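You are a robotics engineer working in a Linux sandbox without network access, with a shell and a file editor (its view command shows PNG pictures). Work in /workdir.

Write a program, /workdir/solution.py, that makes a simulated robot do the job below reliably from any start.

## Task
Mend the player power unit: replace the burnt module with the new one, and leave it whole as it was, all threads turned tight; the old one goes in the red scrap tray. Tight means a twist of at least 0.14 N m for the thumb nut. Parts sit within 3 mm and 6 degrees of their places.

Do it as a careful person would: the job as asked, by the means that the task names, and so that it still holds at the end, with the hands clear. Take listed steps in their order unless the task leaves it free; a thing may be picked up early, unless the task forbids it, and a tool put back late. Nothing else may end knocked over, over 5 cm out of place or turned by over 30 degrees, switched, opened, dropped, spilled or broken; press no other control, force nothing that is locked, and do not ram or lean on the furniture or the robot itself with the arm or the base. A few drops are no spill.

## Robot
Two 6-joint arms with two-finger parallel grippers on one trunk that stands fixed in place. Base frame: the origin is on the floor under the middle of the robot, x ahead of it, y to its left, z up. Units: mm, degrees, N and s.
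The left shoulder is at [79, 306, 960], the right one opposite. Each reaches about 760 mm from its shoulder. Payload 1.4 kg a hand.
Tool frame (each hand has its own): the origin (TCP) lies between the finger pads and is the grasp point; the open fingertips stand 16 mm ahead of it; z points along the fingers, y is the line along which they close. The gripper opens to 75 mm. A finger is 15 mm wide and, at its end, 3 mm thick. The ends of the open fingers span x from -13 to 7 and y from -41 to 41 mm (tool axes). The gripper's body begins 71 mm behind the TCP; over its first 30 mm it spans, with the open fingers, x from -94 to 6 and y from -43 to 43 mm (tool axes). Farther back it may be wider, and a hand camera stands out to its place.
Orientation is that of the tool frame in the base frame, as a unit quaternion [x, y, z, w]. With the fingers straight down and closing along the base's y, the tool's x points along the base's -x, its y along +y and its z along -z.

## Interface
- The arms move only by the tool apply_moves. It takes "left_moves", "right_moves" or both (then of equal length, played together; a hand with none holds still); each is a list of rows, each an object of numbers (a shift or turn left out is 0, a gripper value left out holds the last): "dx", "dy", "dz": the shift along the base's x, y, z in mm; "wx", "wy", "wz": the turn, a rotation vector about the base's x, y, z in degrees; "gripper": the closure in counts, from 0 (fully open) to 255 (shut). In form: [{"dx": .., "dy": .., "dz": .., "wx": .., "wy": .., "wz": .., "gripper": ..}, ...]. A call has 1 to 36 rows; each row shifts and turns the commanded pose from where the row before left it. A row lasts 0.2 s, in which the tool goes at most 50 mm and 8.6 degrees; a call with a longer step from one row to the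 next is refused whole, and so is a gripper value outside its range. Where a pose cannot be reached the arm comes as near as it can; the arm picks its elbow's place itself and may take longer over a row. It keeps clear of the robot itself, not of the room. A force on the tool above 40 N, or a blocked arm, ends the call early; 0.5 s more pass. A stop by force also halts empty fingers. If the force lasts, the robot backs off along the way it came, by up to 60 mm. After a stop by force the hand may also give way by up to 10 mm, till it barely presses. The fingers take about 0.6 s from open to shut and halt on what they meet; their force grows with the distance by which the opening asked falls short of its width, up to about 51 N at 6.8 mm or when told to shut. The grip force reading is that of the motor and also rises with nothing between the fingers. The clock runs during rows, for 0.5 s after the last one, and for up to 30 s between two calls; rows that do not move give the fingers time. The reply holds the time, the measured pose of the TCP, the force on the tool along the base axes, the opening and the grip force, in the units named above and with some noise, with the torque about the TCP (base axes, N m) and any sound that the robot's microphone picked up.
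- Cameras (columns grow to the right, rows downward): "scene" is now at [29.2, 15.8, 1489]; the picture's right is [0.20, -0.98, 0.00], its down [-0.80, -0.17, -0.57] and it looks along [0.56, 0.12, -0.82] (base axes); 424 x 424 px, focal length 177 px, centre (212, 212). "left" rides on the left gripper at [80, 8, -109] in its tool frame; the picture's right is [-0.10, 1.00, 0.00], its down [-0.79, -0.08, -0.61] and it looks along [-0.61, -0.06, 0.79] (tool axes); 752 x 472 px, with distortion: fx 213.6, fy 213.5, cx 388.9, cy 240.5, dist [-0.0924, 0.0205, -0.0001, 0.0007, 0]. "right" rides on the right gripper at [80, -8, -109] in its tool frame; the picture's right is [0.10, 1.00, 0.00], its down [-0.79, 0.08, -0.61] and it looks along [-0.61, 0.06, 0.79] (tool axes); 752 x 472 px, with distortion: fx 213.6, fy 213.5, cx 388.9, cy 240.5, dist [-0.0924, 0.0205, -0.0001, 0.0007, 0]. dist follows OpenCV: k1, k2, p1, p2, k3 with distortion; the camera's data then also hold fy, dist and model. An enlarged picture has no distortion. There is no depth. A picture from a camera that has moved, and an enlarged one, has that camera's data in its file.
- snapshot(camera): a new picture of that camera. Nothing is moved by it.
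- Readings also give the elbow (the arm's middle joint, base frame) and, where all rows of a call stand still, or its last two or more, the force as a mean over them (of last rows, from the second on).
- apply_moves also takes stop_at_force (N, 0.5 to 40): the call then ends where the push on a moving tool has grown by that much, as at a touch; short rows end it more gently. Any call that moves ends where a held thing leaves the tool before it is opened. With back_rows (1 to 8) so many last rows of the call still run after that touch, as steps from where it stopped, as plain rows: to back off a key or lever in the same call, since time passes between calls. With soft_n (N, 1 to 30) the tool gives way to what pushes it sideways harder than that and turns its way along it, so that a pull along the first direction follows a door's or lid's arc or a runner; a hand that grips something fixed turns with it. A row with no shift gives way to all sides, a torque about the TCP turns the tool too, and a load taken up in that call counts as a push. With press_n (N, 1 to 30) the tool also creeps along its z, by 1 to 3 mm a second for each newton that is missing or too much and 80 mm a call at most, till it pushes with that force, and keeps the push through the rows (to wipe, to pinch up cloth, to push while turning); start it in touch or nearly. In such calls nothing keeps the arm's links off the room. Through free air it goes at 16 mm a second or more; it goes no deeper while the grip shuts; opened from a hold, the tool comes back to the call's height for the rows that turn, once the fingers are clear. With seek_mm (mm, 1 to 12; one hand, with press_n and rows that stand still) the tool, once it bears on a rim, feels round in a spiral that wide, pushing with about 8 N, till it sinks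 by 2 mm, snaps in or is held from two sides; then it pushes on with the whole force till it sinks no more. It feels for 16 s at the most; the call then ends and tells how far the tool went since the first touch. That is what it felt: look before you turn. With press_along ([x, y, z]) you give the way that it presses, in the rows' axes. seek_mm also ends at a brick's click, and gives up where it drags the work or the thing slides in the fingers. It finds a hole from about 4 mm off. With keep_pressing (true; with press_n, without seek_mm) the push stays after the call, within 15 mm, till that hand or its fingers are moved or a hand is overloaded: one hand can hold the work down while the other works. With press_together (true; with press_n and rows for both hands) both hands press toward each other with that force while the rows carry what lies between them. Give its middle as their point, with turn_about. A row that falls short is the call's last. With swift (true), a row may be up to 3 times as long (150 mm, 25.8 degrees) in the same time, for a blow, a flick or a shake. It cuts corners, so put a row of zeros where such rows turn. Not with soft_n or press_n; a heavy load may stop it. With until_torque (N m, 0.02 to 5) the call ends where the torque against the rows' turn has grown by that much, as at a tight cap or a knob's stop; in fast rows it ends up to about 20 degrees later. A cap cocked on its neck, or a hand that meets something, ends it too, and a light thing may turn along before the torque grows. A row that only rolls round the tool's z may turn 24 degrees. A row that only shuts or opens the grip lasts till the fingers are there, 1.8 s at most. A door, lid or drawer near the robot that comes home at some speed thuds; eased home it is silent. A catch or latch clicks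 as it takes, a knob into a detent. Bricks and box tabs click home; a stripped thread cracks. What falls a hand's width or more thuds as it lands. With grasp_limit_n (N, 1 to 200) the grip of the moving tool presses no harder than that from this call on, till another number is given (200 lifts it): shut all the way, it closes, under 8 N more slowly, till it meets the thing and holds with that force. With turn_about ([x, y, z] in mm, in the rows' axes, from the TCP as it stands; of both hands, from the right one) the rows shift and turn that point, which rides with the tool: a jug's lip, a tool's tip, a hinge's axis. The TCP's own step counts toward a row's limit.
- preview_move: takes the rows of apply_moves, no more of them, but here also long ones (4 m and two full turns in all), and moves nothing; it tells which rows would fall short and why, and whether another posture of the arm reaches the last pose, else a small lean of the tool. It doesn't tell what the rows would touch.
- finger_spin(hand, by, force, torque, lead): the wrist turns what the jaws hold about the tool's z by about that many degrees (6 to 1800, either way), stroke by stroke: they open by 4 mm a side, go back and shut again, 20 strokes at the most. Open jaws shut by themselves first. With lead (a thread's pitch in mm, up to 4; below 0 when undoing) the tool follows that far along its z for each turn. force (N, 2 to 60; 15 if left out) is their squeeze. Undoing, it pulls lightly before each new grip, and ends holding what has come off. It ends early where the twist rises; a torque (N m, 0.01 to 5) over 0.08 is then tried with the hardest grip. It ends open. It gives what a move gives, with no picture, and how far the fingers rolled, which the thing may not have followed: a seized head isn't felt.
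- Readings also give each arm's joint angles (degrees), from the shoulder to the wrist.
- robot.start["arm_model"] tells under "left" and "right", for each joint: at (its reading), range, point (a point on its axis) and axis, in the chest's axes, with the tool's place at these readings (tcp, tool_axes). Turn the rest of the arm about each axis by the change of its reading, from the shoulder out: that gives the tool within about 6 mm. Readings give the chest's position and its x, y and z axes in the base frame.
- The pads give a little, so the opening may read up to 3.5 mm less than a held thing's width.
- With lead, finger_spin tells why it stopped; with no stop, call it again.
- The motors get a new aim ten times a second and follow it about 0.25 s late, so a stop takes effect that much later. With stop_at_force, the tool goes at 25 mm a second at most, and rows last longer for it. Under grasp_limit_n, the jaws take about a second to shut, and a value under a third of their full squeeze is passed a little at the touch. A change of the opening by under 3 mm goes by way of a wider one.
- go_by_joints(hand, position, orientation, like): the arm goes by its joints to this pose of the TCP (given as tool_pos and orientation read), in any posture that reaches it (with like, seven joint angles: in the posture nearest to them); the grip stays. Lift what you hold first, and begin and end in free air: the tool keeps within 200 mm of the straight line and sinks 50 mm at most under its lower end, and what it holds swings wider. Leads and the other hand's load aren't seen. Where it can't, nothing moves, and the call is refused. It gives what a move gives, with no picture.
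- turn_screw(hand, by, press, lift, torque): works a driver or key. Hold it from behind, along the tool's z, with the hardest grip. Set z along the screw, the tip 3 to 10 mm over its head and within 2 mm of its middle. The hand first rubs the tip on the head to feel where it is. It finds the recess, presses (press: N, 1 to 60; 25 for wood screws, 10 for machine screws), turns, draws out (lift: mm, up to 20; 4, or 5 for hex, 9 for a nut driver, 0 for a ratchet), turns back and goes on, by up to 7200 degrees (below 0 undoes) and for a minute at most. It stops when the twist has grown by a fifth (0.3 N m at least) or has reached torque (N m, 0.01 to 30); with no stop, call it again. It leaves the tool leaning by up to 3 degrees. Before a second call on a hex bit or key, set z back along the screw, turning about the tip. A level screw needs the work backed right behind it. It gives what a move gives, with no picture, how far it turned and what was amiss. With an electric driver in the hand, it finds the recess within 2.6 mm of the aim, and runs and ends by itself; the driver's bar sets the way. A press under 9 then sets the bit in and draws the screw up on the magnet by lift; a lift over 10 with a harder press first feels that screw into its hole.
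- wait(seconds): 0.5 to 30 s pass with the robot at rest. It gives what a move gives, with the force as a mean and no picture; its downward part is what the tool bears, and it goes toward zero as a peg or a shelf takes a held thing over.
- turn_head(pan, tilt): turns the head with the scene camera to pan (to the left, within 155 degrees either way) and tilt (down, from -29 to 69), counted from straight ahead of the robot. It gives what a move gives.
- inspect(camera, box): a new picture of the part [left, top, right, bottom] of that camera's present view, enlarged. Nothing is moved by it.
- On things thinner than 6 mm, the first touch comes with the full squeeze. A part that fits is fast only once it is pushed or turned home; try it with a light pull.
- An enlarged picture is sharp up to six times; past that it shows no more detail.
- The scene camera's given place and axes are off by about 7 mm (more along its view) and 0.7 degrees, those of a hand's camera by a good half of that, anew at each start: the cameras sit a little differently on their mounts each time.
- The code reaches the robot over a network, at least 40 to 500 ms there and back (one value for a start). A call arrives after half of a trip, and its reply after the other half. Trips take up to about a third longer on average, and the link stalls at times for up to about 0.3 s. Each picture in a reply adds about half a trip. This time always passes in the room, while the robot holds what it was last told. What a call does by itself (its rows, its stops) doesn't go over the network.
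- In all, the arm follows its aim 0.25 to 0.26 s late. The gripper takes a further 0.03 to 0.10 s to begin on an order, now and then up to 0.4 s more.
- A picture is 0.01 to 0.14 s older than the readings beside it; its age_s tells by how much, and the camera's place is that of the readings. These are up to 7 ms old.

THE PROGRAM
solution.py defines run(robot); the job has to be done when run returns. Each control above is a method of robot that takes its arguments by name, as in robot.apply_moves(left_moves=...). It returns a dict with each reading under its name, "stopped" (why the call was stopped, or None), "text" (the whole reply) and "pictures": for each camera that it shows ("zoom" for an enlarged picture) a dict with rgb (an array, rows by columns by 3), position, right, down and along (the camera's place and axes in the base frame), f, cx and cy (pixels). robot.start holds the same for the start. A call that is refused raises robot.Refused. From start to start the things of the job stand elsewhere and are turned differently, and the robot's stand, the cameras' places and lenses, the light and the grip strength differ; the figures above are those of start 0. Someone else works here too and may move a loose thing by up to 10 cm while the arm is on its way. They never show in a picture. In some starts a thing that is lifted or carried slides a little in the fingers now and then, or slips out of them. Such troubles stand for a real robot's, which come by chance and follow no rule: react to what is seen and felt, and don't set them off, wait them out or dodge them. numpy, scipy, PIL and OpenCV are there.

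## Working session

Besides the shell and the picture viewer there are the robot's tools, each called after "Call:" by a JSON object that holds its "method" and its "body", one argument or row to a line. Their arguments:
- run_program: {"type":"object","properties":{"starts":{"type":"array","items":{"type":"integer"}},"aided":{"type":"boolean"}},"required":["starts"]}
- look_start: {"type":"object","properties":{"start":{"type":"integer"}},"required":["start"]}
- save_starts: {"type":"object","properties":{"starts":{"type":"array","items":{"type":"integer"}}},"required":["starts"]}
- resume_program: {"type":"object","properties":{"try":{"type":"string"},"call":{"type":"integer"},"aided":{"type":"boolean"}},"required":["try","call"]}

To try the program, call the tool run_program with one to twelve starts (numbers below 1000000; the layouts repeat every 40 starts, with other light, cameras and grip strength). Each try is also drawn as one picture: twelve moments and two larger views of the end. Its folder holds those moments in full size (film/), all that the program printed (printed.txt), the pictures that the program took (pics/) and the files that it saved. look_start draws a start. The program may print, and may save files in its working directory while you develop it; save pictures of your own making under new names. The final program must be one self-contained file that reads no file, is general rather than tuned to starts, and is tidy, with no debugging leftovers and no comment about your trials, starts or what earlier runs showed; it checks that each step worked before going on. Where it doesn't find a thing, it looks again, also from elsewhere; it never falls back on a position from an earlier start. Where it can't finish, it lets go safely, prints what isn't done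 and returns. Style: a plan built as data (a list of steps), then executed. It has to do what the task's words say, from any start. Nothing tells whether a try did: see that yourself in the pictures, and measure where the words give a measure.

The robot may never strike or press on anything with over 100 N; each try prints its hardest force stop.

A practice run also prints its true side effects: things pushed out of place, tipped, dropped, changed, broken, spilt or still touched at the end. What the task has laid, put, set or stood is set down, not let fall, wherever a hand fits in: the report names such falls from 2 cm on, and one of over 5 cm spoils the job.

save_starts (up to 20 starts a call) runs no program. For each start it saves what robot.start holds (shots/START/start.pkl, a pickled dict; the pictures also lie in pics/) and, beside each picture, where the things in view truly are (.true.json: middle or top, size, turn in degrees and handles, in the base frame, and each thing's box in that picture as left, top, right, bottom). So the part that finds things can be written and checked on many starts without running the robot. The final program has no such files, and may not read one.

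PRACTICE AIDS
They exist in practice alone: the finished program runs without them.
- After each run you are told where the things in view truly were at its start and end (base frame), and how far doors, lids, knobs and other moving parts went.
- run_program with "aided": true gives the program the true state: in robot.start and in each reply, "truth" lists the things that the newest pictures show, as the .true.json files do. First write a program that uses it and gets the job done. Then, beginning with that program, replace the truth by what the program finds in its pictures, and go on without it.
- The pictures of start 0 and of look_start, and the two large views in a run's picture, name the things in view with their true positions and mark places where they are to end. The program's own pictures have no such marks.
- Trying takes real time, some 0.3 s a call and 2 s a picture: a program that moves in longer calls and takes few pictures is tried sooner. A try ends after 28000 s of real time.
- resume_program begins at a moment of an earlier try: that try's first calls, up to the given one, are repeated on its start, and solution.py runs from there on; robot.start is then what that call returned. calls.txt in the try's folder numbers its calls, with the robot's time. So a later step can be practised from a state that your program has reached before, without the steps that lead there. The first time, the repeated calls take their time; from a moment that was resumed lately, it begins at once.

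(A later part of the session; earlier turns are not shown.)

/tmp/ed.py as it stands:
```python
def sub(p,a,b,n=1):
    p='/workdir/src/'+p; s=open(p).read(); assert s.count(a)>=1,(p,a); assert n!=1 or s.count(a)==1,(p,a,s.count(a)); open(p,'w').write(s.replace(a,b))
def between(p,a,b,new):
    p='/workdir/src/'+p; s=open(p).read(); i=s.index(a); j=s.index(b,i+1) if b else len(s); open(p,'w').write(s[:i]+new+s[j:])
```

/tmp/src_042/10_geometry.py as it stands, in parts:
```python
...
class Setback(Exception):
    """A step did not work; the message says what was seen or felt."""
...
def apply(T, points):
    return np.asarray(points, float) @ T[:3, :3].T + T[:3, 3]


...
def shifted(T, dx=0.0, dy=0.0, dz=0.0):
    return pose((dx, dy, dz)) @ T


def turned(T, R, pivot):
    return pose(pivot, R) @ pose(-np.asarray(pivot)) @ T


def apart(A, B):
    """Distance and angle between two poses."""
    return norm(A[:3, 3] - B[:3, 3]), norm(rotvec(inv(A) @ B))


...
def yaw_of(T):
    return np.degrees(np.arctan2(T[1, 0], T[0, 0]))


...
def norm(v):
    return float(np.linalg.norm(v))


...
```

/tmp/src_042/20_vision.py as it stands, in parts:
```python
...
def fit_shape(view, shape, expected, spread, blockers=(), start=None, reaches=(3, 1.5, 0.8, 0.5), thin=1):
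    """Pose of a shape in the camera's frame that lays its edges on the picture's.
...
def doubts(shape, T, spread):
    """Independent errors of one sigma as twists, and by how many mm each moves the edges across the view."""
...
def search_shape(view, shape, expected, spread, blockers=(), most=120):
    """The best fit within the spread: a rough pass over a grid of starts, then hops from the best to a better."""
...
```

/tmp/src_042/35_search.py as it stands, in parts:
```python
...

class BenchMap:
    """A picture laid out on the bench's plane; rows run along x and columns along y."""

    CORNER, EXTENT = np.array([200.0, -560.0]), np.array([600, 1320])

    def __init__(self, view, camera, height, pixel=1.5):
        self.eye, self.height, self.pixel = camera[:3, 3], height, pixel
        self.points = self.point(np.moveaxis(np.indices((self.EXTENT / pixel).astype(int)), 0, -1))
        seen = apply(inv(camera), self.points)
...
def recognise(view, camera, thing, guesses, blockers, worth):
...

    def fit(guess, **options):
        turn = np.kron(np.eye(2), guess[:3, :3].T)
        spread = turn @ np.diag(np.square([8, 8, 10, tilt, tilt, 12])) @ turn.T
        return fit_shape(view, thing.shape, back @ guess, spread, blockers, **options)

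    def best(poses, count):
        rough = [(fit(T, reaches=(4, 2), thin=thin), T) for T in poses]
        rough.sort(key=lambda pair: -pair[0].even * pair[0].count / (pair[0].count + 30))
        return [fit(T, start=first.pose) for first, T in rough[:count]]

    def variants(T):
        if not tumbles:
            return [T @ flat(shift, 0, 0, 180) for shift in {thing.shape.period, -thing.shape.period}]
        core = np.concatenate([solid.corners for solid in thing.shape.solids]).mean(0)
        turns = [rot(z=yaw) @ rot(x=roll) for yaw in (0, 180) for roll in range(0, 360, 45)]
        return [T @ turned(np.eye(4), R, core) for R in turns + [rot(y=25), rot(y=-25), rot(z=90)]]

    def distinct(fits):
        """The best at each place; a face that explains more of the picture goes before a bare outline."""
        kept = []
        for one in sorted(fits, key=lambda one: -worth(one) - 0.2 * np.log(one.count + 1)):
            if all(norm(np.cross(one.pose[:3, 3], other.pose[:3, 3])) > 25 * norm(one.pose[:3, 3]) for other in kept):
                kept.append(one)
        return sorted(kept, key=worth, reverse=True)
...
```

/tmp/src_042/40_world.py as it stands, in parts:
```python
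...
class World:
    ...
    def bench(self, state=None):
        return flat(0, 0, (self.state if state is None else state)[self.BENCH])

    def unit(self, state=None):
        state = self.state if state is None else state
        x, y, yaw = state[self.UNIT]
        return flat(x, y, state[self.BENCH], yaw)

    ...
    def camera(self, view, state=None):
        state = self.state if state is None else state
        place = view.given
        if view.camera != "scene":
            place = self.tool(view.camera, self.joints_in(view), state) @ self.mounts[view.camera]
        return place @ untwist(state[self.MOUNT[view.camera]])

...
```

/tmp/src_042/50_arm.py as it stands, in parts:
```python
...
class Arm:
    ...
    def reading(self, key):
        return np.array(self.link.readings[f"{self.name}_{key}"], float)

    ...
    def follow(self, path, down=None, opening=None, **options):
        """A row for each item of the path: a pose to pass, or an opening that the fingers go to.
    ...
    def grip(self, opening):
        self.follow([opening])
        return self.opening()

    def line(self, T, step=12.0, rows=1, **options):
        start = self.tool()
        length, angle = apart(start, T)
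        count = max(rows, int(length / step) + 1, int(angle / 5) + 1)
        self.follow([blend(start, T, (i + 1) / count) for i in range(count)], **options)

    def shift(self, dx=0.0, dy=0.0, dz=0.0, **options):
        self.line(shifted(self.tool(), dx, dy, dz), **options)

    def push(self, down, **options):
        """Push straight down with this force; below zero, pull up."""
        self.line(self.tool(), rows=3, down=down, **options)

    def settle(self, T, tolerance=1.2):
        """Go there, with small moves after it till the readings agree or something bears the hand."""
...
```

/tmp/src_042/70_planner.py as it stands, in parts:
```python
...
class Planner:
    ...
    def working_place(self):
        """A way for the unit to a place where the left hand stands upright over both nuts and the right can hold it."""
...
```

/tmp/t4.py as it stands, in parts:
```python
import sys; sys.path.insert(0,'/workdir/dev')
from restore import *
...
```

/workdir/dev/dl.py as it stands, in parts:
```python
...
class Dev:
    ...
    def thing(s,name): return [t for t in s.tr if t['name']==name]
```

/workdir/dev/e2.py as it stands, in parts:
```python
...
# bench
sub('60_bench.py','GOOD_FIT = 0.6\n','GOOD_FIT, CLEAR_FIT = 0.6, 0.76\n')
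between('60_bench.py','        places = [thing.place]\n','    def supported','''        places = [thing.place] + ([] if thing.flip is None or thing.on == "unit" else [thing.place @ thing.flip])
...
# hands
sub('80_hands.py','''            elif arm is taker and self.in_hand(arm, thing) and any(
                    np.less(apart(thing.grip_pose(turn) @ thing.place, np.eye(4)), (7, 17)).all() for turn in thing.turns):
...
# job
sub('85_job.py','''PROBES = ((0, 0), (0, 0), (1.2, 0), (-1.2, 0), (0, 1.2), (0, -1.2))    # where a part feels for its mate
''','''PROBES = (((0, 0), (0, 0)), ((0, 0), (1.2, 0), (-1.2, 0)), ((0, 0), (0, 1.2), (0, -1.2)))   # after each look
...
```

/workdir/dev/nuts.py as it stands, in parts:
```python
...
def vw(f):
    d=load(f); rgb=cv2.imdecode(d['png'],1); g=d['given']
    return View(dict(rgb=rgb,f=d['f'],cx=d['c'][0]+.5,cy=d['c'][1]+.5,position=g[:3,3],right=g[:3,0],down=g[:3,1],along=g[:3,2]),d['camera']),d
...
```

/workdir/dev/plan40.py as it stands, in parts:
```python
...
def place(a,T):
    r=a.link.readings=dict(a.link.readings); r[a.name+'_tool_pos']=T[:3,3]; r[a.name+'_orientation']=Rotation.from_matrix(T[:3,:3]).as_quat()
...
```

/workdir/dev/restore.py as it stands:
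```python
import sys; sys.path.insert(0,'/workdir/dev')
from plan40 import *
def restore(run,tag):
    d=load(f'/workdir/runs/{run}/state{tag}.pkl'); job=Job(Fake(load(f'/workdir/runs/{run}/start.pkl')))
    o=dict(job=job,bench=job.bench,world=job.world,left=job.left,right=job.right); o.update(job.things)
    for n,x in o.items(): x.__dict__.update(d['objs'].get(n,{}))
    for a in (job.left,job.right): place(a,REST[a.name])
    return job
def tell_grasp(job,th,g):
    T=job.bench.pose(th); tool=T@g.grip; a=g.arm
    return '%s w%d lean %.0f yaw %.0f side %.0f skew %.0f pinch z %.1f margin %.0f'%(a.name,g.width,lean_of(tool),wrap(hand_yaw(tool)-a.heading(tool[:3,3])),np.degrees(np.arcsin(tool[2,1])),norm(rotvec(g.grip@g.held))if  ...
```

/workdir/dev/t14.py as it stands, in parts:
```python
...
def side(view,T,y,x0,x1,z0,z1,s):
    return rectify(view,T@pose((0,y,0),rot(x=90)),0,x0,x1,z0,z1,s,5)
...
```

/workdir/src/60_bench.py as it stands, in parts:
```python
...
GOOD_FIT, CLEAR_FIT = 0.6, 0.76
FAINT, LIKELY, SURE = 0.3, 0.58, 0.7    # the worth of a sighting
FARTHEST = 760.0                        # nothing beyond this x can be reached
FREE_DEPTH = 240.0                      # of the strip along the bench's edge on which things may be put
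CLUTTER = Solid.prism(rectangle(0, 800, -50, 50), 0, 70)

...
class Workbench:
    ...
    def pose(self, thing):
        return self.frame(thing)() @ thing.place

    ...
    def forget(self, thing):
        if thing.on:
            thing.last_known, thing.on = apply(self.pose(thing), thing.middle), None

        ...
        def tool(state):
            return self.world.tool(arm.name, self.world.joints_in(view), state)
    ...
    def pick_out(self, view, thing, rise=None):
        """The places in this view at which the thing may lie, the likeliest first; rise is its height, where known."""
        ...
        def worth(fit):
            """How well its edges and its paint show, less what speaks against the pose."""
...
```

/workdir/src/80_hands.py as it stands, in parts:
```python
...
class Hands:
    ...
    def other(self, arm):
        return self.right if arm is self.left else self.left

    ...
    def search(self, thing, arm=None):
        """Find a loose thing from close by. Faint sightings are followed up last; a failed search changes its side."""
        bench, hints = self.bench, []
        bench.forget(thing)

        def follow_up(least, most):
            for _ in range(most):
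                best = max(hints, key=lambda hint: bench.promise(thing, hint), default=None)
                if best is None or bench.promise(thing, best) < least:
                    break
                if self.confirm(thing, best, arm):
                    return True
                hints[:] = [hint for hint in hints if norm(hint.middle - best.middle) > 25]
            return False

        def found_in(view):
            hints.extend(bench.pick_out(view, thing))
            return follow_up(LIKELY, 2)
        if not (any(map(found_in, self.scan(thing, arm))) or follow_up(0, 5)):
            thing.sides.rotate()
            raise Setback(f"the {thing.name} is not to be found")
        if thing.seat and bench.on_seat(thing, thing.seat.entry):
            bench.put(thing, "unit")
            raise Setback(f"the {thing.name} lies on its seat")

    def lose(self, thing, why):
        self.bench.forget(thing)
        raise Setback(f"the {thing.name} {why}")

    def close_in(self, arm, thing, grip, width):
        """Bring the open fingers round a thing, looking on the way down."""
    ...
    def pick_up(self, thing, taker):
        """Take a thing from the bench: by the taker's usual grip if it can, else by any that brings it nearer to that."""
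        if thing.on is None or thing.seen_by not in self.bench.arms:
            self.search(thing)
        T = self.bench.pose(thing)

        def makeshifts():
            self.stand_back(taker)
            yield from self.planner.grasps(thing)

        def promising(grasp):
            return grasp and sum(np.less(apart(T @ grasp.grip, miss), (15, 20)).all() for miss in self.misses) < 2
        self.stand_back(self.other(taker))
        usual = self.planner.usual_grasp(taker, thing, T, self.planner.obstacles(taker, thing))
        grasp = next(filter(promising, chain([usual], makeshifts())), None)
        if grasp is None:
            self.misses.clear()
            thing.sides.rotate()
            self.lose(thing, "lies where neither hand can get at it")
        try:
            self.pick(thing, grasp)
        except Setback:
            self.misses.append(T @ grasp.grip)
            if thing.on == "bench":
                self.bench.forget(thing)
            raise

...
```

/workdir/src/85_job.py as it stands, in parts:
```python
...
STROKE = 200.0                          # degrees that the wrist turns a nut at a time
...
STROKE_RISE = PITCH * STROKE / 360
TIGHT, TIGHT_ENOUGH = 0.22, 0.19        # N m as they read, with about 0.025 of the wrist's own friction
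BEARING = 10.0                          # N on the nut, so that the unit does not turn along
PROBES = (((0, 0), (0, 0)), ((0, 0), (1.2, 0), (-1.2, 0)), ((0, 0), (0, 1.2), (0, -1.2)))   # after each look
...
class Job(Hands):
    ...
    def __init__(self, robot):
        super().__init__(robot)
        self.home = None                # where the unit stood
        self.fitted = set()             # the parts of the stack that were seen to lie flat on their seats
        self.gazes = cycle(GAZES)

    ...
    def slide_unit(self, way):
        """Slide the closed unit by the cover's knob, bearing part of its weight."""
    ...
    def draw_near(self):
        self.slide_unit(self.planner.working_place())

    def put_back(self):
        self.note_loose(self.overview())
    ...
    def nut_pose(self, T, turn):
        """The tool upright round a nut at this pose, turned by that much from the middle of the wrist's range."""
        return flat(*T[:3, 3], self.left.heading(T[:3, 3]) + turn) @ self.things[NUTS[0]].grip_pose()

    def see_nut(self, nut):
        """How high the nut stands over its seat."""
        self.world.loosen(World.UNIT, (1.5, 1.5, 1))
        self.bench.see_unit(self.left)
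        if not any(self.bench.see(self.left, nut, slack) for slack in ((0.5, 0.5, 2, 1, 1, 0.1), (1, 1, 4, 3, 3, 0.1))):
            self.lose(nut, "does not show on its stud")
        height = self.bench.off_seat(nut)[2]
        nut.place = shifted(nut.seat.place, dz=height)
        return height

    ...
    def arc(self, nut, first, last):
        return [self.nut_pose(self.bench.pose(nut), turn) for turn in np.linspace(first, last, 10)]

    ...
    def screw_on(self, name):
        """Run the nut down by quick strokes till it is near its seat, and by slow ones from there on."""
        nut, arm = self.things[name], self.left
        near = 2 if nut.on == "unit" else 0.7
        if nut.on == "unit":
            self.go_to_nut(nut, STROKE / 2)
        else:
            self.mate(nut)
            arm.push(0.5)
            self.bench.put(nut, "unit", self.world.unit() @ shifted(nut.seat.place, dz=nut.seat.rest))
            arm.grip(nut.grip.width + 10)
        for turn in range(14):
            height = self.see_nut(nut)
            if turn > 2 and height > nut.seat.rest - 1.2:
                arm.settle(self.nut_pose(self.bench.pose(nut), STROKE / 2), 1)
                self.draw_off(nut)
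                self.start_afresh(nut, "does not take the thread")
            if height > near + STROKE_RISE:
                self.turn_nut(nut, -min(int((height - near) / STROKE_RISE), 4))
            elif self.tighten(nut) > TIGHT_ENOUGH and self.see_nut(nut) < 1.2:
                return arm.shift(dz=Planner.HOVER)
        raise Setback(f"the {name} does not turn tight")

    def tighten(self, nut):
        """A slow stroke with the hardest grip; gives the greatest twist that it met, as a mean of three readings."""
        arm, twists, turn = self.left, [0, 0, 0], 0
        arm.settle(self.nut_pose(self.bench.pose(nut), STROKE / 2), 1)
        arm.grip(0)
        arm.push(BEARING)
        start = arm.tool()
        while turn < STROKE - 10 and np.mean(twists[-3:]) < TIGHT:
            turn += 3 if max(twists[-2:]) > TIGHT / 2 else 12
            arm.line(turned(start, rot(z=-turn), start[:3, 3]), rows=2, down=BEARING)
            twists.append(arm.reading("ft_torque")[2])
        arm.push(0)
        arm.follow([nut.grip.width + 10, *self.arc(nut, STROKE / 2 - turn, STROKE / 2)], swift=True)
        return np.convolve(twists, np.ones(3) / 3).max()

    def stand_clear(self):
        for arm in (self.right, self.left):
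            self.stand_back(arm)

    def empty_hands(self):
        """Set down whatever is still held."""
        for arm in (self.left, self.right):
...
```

```bash
cd /workdir/dev && cat > /tmp/e5.py <<'E'
import sys; sys.path.insert(0,'/workdir/dev')
from ed import *
sub('85_job.py','''TIGHT, TIGHT_ENOUGH = 0.22, 0.19        # N m''','''TIGHT, TIGHT_ENOUGH = 0.3, 0.23         # N m''')
sub('85_job.py','BEARING = 10.0 ','BEARING = 20.0 ')
between('85_job.py','    def tighten(self, nut):','    def stand_clear(self):','''    def tighten(self, nut):
        """A slow stroke with the hardest grip; gives the greatest twist that it met.

        Once the nut is down the twist rises within an eighth of a turn, so the stroke goes no farther than that.
        """
        arm, readings, twists, turn, under_load = self.left, [0, 0, 0], [0], 0, 0
        arm.settle(shifted(self.nut_pose(self.bench.pose(nut), STROKE / 2), dz=1.5), 1)
        arm.grip(0)
        arm.push(BEARING)
        start = arm.tool()
        while turn < STROKE - 10 and twists[-1] < TIGHT and under_load < 45:
            step = 12 if turn and max(readings[-2:]) < TIGHT / 2 else 4
            turn, under_load = turn + step, under_load + step * (twists[-1] > TIGHT / 3)
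            arm.line(turned(start, rot(z=-turn), start[:3, 3]), rows=2, down=BEARING)
            readings.append(arm.reading("ft_torque")[2])
            twists.append(max(np.mean(readings[-3:]), readings[-1] - 0.1))
        arm.push(0)
        arm.follow([nut.grip.width + 10, *self.arc(nut, STROKE / 2 - turn, STROKE / 2)], swift=True)
        return max(twists)

''')
sub('85_job.py','''        nut.place = shifted(nut.seat.place, dz=height)
''','''        nut.place = shifted(nut.seat.place, dz=max(height, 0))
''')
sub('85_job.py','''            height = self.see_nut(nut)
            if turn > 2''','''            height = self.see_nut(nut)
            if apart(self.world.unit(), self.working_place)[1] > 20:
                arm.shift(dz=Planner.HOVER)
                self.draw_near()
                raise Setback("the power unit has turned along")
            if turn > 2''')
sub('85_job.py','''        self.slide_unit(self.planner.working_place())
''','''        self.slide_unit(self.planner.working_place())
        self.working_place = self.world.unit()
''')
sub('85_job.py','''        self.home = None                # where the unit stood
''','''        self.home = None                # where the unit stood
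        self.working_place = None       # where it was brought to be worked on
''')
sub('80_hands.py','''    def lose(self, thing, why):
        self.bench.forget(thing)
''','''    def lose(self, thing, why):
        """A setback after which the thing is looked for anew, from another side."""
        self.bench.forget(thing)
        thing.sides.rotate()
''')
sub('80_hands.py','''            self.misses.clear()
            thing.sides.rotate()
''','''            self.misses.clear()
''')
sub('80_hands.py','''            thing.sides.rotate()
            raise Setback(f"the {thing.name} is not to be found")
''','''            self.lose(thing, "is not to be found")
''')
sub('80_hands.py','''Faint sightings are followed up last; a failed search changes its side."""''','''Faint sightings are followed up last."""''')
sub('35_search.py','''        return [T @ turned(np.eye(4), R, core) for R in turns + [rot(y=25), rot(y=-25), rot(z=90)]]''',
'''        turns += [R @ rot(y=tip) for R in turns[::4] for tip in (-15, 15)]
        return [T @ turned(np.eye(4), R, core) for R in turns + [rot(y=28), rot(y=-28), rot(z=90)]]''')
E
python3 /tmp/e5.py; python3 /tmp/t4.py | head -4; sed -i 's/v022/v014/' /tmp/t4.py; python3 /tmp/t4.py | head -4; head -30 findset.py
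```

```text
1.82 0.94 sc 0.96 ev 0.98 n 78 [ 474. -110.  773.] 46 168
1.72 0.78 sc 0.79 ev 0.82 n 108 [ 475. -109.  763.] 48 11
1.72 0.78 sc 0.84 ev 0.88 n 108 [ 473. -111.  770.] -135 14
1.71 0.78 sc 0.83 ev 0.87 n 108 [ 474. -111.  769.] -135 13
1.80 0.93 sc 0.95 ev 0.97 n 78 [ 473. -110.  773.] 46 170
1.77 0.84 sc 0.85 ev 0.88 n 108 [ 473. -111.  770.] -134 11
1.77 0.83 sc 0.84 ev 0.88 n 108 [ 473. -111.  769.] -134 10
1.72 0.78 sc 0.79 ev 0.82 n 108 [ 475. -109.  763.] 49 12
"""offline test of pick_out on saved views"""
import sys; sys.path.insert(0,'/workdir/dev')
from nuts import *
import core
from plan40 import Fake, place
KEY={'leftnut':'thumb nut','rightnut':'thumb nut','cover':'vented cover','clamp':'heat sink clamp','heatsink':'heat sink','burntmodule':'burnt module','newmodule':'new module','tray':'scrap tray','pad':'parts pad'}
_jobs={}
def setup(f):
    v,d=vw(f); run=os.path.dirname(f)
    if run not in _jobs: _jobs.clear(); _jobs[run]=Job(Fake(load(run+'/start.pkl')))
    job=_jobs[run]; b=job.bench; w=job.world; tr=d['truth'] or []
    w.state[World.UNIT]=*d['U'][:2,3],yaw_of(d['U']); w.state[World.BENCH]=d['U'][2,3]; w.camera=lambda view,state=None:d['C']
    first=int(os.path.basename(f)[1:4])<=2 and 'cover' in f
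    b.unit_found=not first; b.edge=200 if first else 310
    cov=[t for t in tr if t['name']=='vented cover']; closed=bool(cov) and cov[0]['centre'][2]>788
    for t in b.things.values():
        if t.name=='case' or (closed and t.name=='cover'): t.on,t.place='unit',t.seat.place
        else: t.on=None
    for t in tr:
        th={'scrap tray':'tray','parts pad':'pad','vented cover':'cover'}.get(t['name'])
        if th and not b.things[th].on and not first and int(os.path.basename(f)[1:4])>8:
            b.put(b.things[th],'bench',flat(*t['centre'][:2],d['U'][2,3],t['yaw']))
    def blockers(*wo):
        s=b.solids(*wo)
        if v.camera!='scene': s+=[(x,v.given@inv(w.mounts[v.camera])) for x in finger_solids(50)]
        return s
    b.blockers=blockers
    return job,v,d,first
def test(f,nm=None,show=None):
    job,v,d,first=setup(f); b=job.bench; nm=nm or f.split('_')[-1][:-4]; th={k.replace(' ',''):t for k,t in b.things.items()}[nm]
```

```bash
cd /workdir/dev && cat > /tmp/e6.py <<'E'
import sys; sys.path.insert(0,'/workdir/dev')
from ed import *
sub('35_search.py','''        turns += [R @ rot(y=tip) for R in turns[::4] for tip in (-15, 15)]
        return [T @ turned(np.eye(4), R, core) for R in turns + [rot(y=28), rot(y=-28), rot(z=90)]]''',
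'''        return [T @ turned(np.eye(4), R, core) for R in turns + [rot(y=25), rot(y=-25), rot(z=90)]]''')
sub('35_search.py','''    def fit(guess, **options):
        turn = np.kron(np.eye(2), guess[:3, :3].T)
        spread = turn @ np.diag(np.square([8, 8, 10, tilt, tilt, 12])) @ turn.T
        return fit_shape(view, thing.shape, back @ guess, spread, blockers, **options)
''','''    def spread(guess):
        turn = np.kron(np.eye(2), guess[:3, :3].T)
        return turn @ np.diag(np.square([8, 8, 10, tilt, tilt, 12])) @ turn.T

    def fit(guess, **options):
        return fit_shape(view, thing.shape, back @ guess, spread(guess), blockers, **options)
''')
between('35_search.py','    def distinct(fits):',None,'''    def rank(one):
        """A face that explains more of the picture goes before a bare outline."""
        return -worth(one) - 0.25 * np.log(one.count + 1)

    def distinct(fits):
        """The best at each place."""
        kept = []
        for one in sorted(fits, key=rank):
            if all(norm(np.cross(one.pose[:3, 3], other.pose[:3, 3])) > 25 * norm(one.pose[:3, 3]) for other in kept):
                kept.append(one)
        return sorted(kept, key=worth, reverse=True)
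    fits = distinct(best(guesses, 14))[:4]
    fits += [other for first in fits for other in best(variants(camera @ first.pose), 5)]
    rivals = [one for one in sorted(fits, key=rank) if tumbles and LIKELY < worth(one) and one.score < 0.95]
    return distinct(fits + [search_shape(view, thing.shape, one.pose, spread(camera @ one.pose), blockers, 1) for one in rivals[:3]])
''')
sub('60_bench.py','''FAINT, LIKELY, SURE = 0.3, 0.58, 0.7    # the worth of a sighting
''','')
sub('35_search.py','''class BenchMap:''','''FAINT, LIKELY, SURE = 0.3, 0.58, 0.7    # the worth of a sighting


class BenchMap:''')
E
python3 /tmp/e6.py; time python3 /tmp/t4.py | head -3; sed -i 's/v014/v022/' /tmp/t4.py; python3 /tmp/t4.py | head -3; sed -n '30,60p' findset.py
```

```text
1.81 0.94 sc 0.96 ev 0.98 n 78 [ 473. -110.  773.] -134 170
1.81 0.94 sc 0.96 ev 0.98 n 78 [ 473. -110.  773.] 46 170
1.81 0.94 sc 0.96 ev 0.98 n 78 [ 473. -110.  773.] 46 170
1.82 0.94 sc 0.96 ev 0.98 n 78 [ 474. -110.  773.] 46 168
1.78 0.90 sc 0.97 ev 0.98 n 78 [ 473. -110.  773.] 46 168
1.78 0.90 sc 0.97 ev 0.98 n 78 [ 473. -110.  773.] -134 168
    job,v,d,first=setup(f); b=job.bench; nm=nm or f.split('_')[-1][:-4]; th={k.replace(' ',''):t for k,t in b.things.items()}[nm]
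    t0=time.time(); b.dbg=None; S=b.pick_out(v,th,16 if first and nm=='cover' else None); dt=time.time()-t0; T=S[0].pose if S else None
    C=d['C']; tr=[t for t in d['truth'] or [] if t['name']==KEY[nm]]
    vis=[t for t in tr if v.inside(v.project(apply(inv(C),np.array(t['centre']))),15) and t['centre'][2]>745]
    cov=[t for t in d['truth'] or [] if t['name']=='vented cover']
    if cov and cov[0]['centre'][2]>788 and nm in('clamp','heatsink','burntmodule'): vis=[]
    if T is None: res='miss' if vis else 'none'; err=None
    else:
        m=apply(T,th.middle); e=[(norm(np.cross(np.array(t['centre'])-C[:3,3],m-C[:3,3]))/norm(m-C[:3,3]),t) for t in tr]
        err,t=min(e,key=lambda x:x[0]) if e else (99,None); res='ok' if err<(22 if v.camera=='scene' or nm in('tray','cover') else 16) else 'FALSE'
        if res=='ok' and abs(tilt_of(T)-t['tilt'])>30: res='tilt'
    msg='%-20s %-11s %s %-5s %.1fs'%(f[14:].split('_find')[0].split('_new')[0],nm,v.camera[0],res,dt)
    if T is not None: msg+=' worth %.2f %s tilt %.0f'%(S[0].worth,apply(T,th.middle).round(0),tilt_of(T))+' next %s'%([(round(float(x.worth),2),*x.pose[:2,3].astype(int).tolist()) for x in S[1:3]],)
    if res in('miss','tilt'): msg+=' true %s'%[(t['centre'],t['tilt']) for t in vis]
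    if show is not None:
        im=draw(v,[] if T is None else [(th.shape,inv(C)@T)],sc=1); cv2.putText(im,f[-34:-4]+' '+nm+' '+res,(4,16),0,.55,(0,255,255),1); show.append(im)
    return res,msg
if __name__=='__main__':
    import collections; n=collections.Counter()
    files=sorted(glob.glob('/workdir/runs/'+sys.argv[1]))
    for f in files:
        res,msg=test(f,sys.argv[2] if len(sys.argv)>2 else None); n[res]+=1
        if res!='none' and not(res=='ok' and 'tray' in f and ('worth 0.9' in msg or 'worth 0.8' in msg)): print(msg,flush=True)
    print(n)
real	0m4.775s
user	0m4.455s
sys	0m0.561s
```

```bash
cd /workdir/dev && cat > /tmp/t5.py <<'E'
import sys; sys.path.insert(0,'/workdir/dev')
from restore import *
from nuts import vw
import core
job=restore('044_start72','_fail'); w=job.world; b=job.bench; th=job.things['new module']; th.on=None
v,d=vw('/workdir/runs/044_start72/v022_find_newmodule.pkl'); C=d['C']; w.camera=lambda view,state=None:C
ss=core.search_shape
def tell(f): T=C@f.pose; return 'sc %.2f n %d %s y%.0f up %s'%(f.score,f.count,apply(T,th.middle).round(0),yaw_of(T),T[:3,2])
def ss2(view,shape,E,sp,bl,most):
    f=ss(view,shape,E,sp,bl,most); print(tell(Fit(E,0,0,0,0)),'->',tell(f), doubts(shape,E,sp)[1]); return f
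core.search_shape=ss2
b.pick_out(v,th); T=pose(R=rot(z=-131)@rot(y=26)); print(T[:3,2], (C[:3,3]-[476,-110,766])/norm(C[:3,3]-[476,-110,766]))
E
python3 /tmp/t5.py
```

```text
sc 0.00 n 0 [ 474. -111.  769.] y-135 up [0.05 0.22 0.98] -> sc 0.82 n 108 [ 473. -111.  769.] y-135 up [0.05 0.22 0.97] [8.44 8.23 3.02 1.69 1.33 0.51]
sc 0.00 n 0 [ 474. -109.  766.] y-131 up [ 0.24 -0.55  0.8 ] -> sc 0.72 n 132 [ 474. -109.  766.] y-130 up [ 0.21 -0.58  0.79] [8.49 8.19 3.04 1.53 1.46 0.59]
sc 0.00 n 0 [ 475. -111.  766.] y-132 up [-0.66  0.33  0.67] -> sc 0.66 n 132 [ 476. -110.  766.] y-132 up [-0.69  0.26  0.67] [8.52 8.13 3.04 1.57 1.48 0.59]
[-0.29 -0.33  0.9 ] [-0.32 -0.19  0.93]
```

```bash
cd /workdir/dev && cat > /tmp/e7.py <<'E'
import sys; sys.path.insert(0,'/workdir/dev')
from ed import *
sub('35_search.py','''    def spread(guess):
        turn = np.kron(np.eye(2), guess[:3, :3].T)
        return turn @ np.diag(np.square([8, 8, 10, tilt, tilt, 12])) @ turn.T

    def fit(guess, **options):
        return fit_shape(view, thing.shape, back @ guess, spread(guess), blockers, **options)
''','''    def fit(guess, **options):
        turn = np.kron(np.eye(2), guess[:3, :3].T)
        spread = turn @ np.diag(np.square([8, 8, 10, tilt, tilt, 12])) @ turn.T
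        return fit_shape(view, thing.shape, back @ guess, spread, blockers, **options)
''')
sub('35_search.py','''        return [T @ turned(np.eye(4), R, core) for R in turns + [rot(y=25), rot(y=-25), rot(z=90)]]''',
'''        sight = apply(inv(T), camera[:3, 3]) - core
        facing = rot(*np.degrees(np.cross(UP * np.sign(sight[2]), sight / norm(sight))))
        turns += [facing @ R for R in turns[::4]] + [rot(y=25), rot(y=-25), rot(z=90)]
        return [T @ turned(np.eye(4), R, core) for R in turns]''')
between('35_search.py','    def rank(one):',None,'''    def distinct(fits):
        """The best at each place; a face that explains more of the picture goes before a bare outline."""
        kept = []
        for one in sorted(fits, key=lambda one: -worth(one) - 0.25 * np.log(one.count + 1)):
            if all(norm(np.cross(one.pose[:3, 3], other.pose[:3, 3])) > 25 * norm(one.pose[:3, 3]) for other in kept):
                kept.append(one)
        return sorted(kept, key=worth, reverse=True)
    fits = distinct(best(guesses, 14))[:4]
    return distinct(fits + [other for first in fits for other in best(variants(camera @ first.pose), 6)])
''')
E
python3 /tmp/e7.py; python3 /tmp/t4.py | head -3; sed -i 's/v022/v014/' /tmp/t4.py; python3 /tmp/t4.py | head -3; ls -d ../runs/0[34]*/ | tr '\n' ' '; ls ../runs/0[34]*/*find*pkl | wc -l
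```

```text
1.86 0.94 sc 0.98 ev 0.98 n 98 [ 473. -111.  769.] -132 11
1.82 0.94 sc 0.96 ev 0.98 n 78 [ 474. -110.  773.] 46 168
1.78 0.90 sc 0.97 ev 0.98 n 78 [ 473. -110.  773.] 46 168
1.86 0.94 sc 0.98 ev 0.98 n 98 [ 473. -111.  769.] -132 12
1.81 0.94 sc 0.96 ev 0.98 n 78 [ 473. -110.  773.] 46 170
1.80 0.93 sc 0.95 ev 0.97 n 78 [ 473. -110.  773.] 46 170
../runs/030_start0/ ../runs/031_start0/ ../runs/032_start0/ ../runs/032_start2/ ../runs/032_start3/ ../runs/032_start7/ ../runs/033_start3/ ../runs/034_start0/ ../runs/034_start3/ ../runs/035_start0/ ../runs/035_start3/ ../runs/036_start0/ ../runs/036_start3/ ../runs/037_start1/ ../runs/037_start1000/ ../runs/037_start1002/ ../runs/037_start25/ ../runs/038_start13/ ../runs/038_start23/ ../runs/038_start25/ ../runs/038_start29/ ../runs/038_start5/ ../runs/038_start9/ ../runs/039_start1/ ../runs/039_start13/ ../runs/039_start23/ ../runs/039_start25/ ../runs/039_start29/ ../runs/039_start4/ ../runs/040_start15/ ../runs/040_start2/ ../runs/040_start25/ ../runs/040_start34/ ../runs/041_start11/ ../runs/041_start25/ ../runs/041_start34/ ../runs/041_start7/ ../runs/042_start53/ ../runs/042_start73/ ../runs/043_start46/ ../runs/043_start53/ ../runs/043_start62/ ../runs/043_start73/ ../runs/044_start53/ ../runs/044_start55/ ../runs/044_start72/ ../runs/044_start73/ 953
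```

```bash
cd /workdir/dev && (timeout 560 python3 findset.py '039*/*find_new*pkl' > /tmp/o1 2>&1 & timeout 560 python3 findset.py '04[01]*/*find_[lrnch]*pkl' > /tmp/o2 2>&1 & wait); grep -vE " ok " /tmp/o1 /tmp/o2 | grep -E "worth 0.[6-9]|Counter|miss" | cut -c1-190 | tail -50; grep -c " ok " /tmp/o1 /tmp/o2
```

```text
/tmp/o1:039_start1/v027      newmodule   l FALSE 1.5s worth 0.95 [394. 373. 755.] tilt 0 next []
/tmp/o1:039_start29/v007     newmodule   s FALSE 3.6s worth 0.76 [ 692. -220.  756.] tilt 164 next [(0.7, 525, -147)]
/tmp/o1:Counter({'ok': 18, 'FALSE': 2})
/tmp/o2:040_start15/v001     cover       s miss  6.2s true [([485.0, 339.0, 793.0], 0)]
/tmp/o2:040_start15/v014     newmodule   s FALSE 3.0s worth 0.81 [ 749. -101.  760.] tilt 180 next [(0.58, 640, -346)]
/tmp/o2:040_start15/v114     newmodule   s FALSE 3.1s worth 0.73 [ 750. -100.  757.] tilt 180 next [(0.51, 633, -346)]
/tmp/o2:040_start25/v078     newmodule   r FALSE 2.5s worth 0.73 [ 518. -242.  755.] tilt 90 next []
/tmp/o2:040_start25/v079     newmodule   r FALSE 2.4s worth 0.73 [ 519. -242.  755.] tilt 90 next []
/tmp/o2:040_start25/v082     newmodule   r FALSE 2.2s worth 0.70 [ 503. -245.  762.] tilt 97 next []
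/tmp/o2:040_start25/v083     newmodule   r FALSE 2.5s worth 0.70 [ 512. -243.  755.] tilt 103 next []
/tmp/o2:040_start25/v092     newmodule   r FALSE 2.1s worth 0.72 [354.  86. 755.] tilt 90 next []
/tmp/o2:040_start25/v093     newmodule   r FALSE 2.5s worth 0.75 [354.  85. 755.] tilt 90 next []
/tmp/o2:041_start11/v001     cover       s FALSE 7.3s worth 0.78 [481. -25. 777.] tilt 0 next [(0.5, 477, 49)]
/tmp/o2:041_start11/v173     clamp       l FALSE 19.5s worth 0.99 [429. 369. 754.] tilt 90 next [(0.54, 452, 313), (0.54, 425, 313)]
/tmp/o2:041_start11/v183     clamp       l FALSE 17.0s worth 0.97 [431. 371. 754.] tilt 90 next [(0.5, 455, 314), (0.5, 426, 314)]
/tmp/o2:041_start11/v184     clamp       l FALSE 7.2s worth 0.80 [431. 371. 754.] tilt 90 next [(0.47, 454, 313), (0.43, 427, 314)]
/tmp/o2:041_start11/v188     clamp       l FALSE 15.9s worth 0.90 [435. 372. 754.] tilt 90 next [(0.61, 465, 314), (0.61, 507, 511)]
/tmp/o2:041_start11/v189     clamp       l FALSE 8.7s worth 0.80 [435. 372. 754.] tilt 90 next [(0.43, 475, 482), (0.36, 402, 457)]
/tmp/o2:041_start11/v193     clamp       l FALSE 15.1s worth 0.97 [431. 372. 754.] tilt 90 next [(0.49, 527, 659), (0.39, 423, 260)]
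/tmp/o2:041_start11/v194     clamp       l FALSE 9.3s worth 0.87 [431. 373. 754.] tilt 90 next [(0.54, 460, 314), (0.48, 427, 315)]
/tmp/o2:041_start11/v198     clamp       l FALSE 18.1s worth 0.96 [432. 374. 754.] tilt 90 next [(0.51, 496, 619), (0.44, 429, 254)]
/tmp/o2:041_start11/v199     clamp       l FALSE 10.0s worth 0.85 [432. 374. 754.] tilt 90 next [(0.49, 427, 316), (0.38, 402, 463)]
/tmp/o2:041_start11/v203     clamp       l FALSE 17.6s worth 0.96 [431. 375. 754.] tilt 90 next [(0.5, 524, 662), (0.42, 427, 260)]
/tmp/o2:041_start11/v204     clamp       l FALSE 9.4s worth 0.85 [431. 375. 754.] tilt 90 next [(0.46, 428, 317), (0.34, 401, 461)]
/tmp/o2:041_start25/v080     newmodule   r FALSE 2.0s worth 0.77 [ 518. -243.  754.] tilt 90 next []
/tmp/o2:041_start25/v081     newmodule   r FALSE 1.9s worth 0.74 [ 519. -243.  754.] tilt 90 next []
/tmp/o2:041_start25/v084     newmodule   s FALSE 3.2s worth 0.66 [738. 408. 751.] tilt 0 next [(0.56, 762, 401), (0.42, 656, 449)]
/tmp/o2:041_start25/v086     newmodule   r FALSE 1.8s worth 0.84 [ 523. -242.  754.] tilt 90 next []
/tmp/o2:041_start7/v007      newmodule   s tilt  3.1s worth 0.65 [545. 105. 808.] tilt 180 next [] true [([600.0, 120.0, 757.0], 0)]
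/tmp/o2:041_start7/v030      leftnut     l tilt  2.8s worth 0.60 [521. 322. 760.] tilt 90 next [] true [([530.0, 325.0, 757.0], 180)]
/tmp/o2:041_start7/v031      leftnut     l tilt  2.4s worth 0.90 [524. 318. 756.] tilt 0 next [] true [([530.0, 325.0, 757.0], 180)]
/tmp/o1:18
/tmp/o2:51
```

```bash
cd /workdir; ls; wc -l src/*.py; cat stub.sh build.sh; cat solution.py | head -40
```

```text
build.sh
dev
mont.py
pics
runs
shots
solution.py
src
start0
stub.sh
tab.py
v.png
v1.png
   157 src/10_geometry.py
   252 src/20_vision.py
   185 src/30_things.py
   157 src/35_search.py
    89 src/40_world.py
   186 src/50_arm.py
   239 src/60_bench.py
   307 src/70_planner.py
   269 src/80_hands.py
   406 src/85_job.py
    48 src/90_run.py
  2295 total
#!/bin/sh
# dev stub; $1 = state pkl to resume from
cd /workdir; R=None; [ -n "$1" ] && R="'/workdir/$1'"
cat > solution.py <<F
import sys; sys.path.insert(0,'/workdir/dev')
from harness import *
def run(robot): Dev(robot,$R).go(upto=${2:-99},tries=2)
F
#!/bin/sh
# final program from the sources
cd /workdir; cat src/[0-9]*.py > solution.py; python3 -c "import ast;ast.parse(open('solution.py').read())" && wc solution.py
import sys; sys.path.insert(0,'/workdir/dev')
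from harness import *
import core
def probe(job,d,name,bearing,angle):
    nut,arm=job.things[name],job.left
    job.go_to_nut(nut,STROKE/2); job.see_nut(nut); u0=job.world.unit()
    arm.settle(job.nut_pose(job.bench.pose(nut),STROKE/2),1); arm.grip(0); arm.push(bearing); start=arm.tool(); mz=lambda:float(arm.reading('ft_torque')[2])
    for turn in range(8,angle+1,8):
        arm.line(turned(start,rot(z=-turn),start[:3,3]),rows=2,down=bearing); a=mz(); b=[]; c=[]; e=[]
        for i in range(4): job.link.call('apply_moves',left_moves=[{}]); b.append(mz())
        for i in range(3): r=job.link.call('apply_moves',left_moves=[{}]*6); c.append(mz())
        for i in range(3): job.link.call('wait',seconds=1); e.append(mz())
        d.r.snapshot(camera='scene')
        log('PROBE',name,bearing,turn,a,b,c,e,d.true(nut),[t['yaw'] for t in d.r.truth if t['name']=='power unit case'])
    log(r['text'])
    arm.push(0); arm.grip(nut.grip.width+10); job.see_nut(nut)
    log('PROBE unit turned %.1f moved %.1f'%(wrap(yaw_of(job.world.unit())-yaw_of(u0)),apart(u0,job.world.unit())[0]),d.true(nut))
    arm.shift(dz=32)
def run(robot):
    d=Dev(robot); job=d.job
    if start_no()!=53:
        job.get=lambda: job.fetch(job.things['new module'],job.left)
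        core.PLAN[2:]=[('get',)]; core.ATTEMPTS=2; d.go(tries=2); return
    d.go(upto=2,tries=2)
    probe(job,d,'right nut',20,64); probe(job,d,'left nut',10,48)
```

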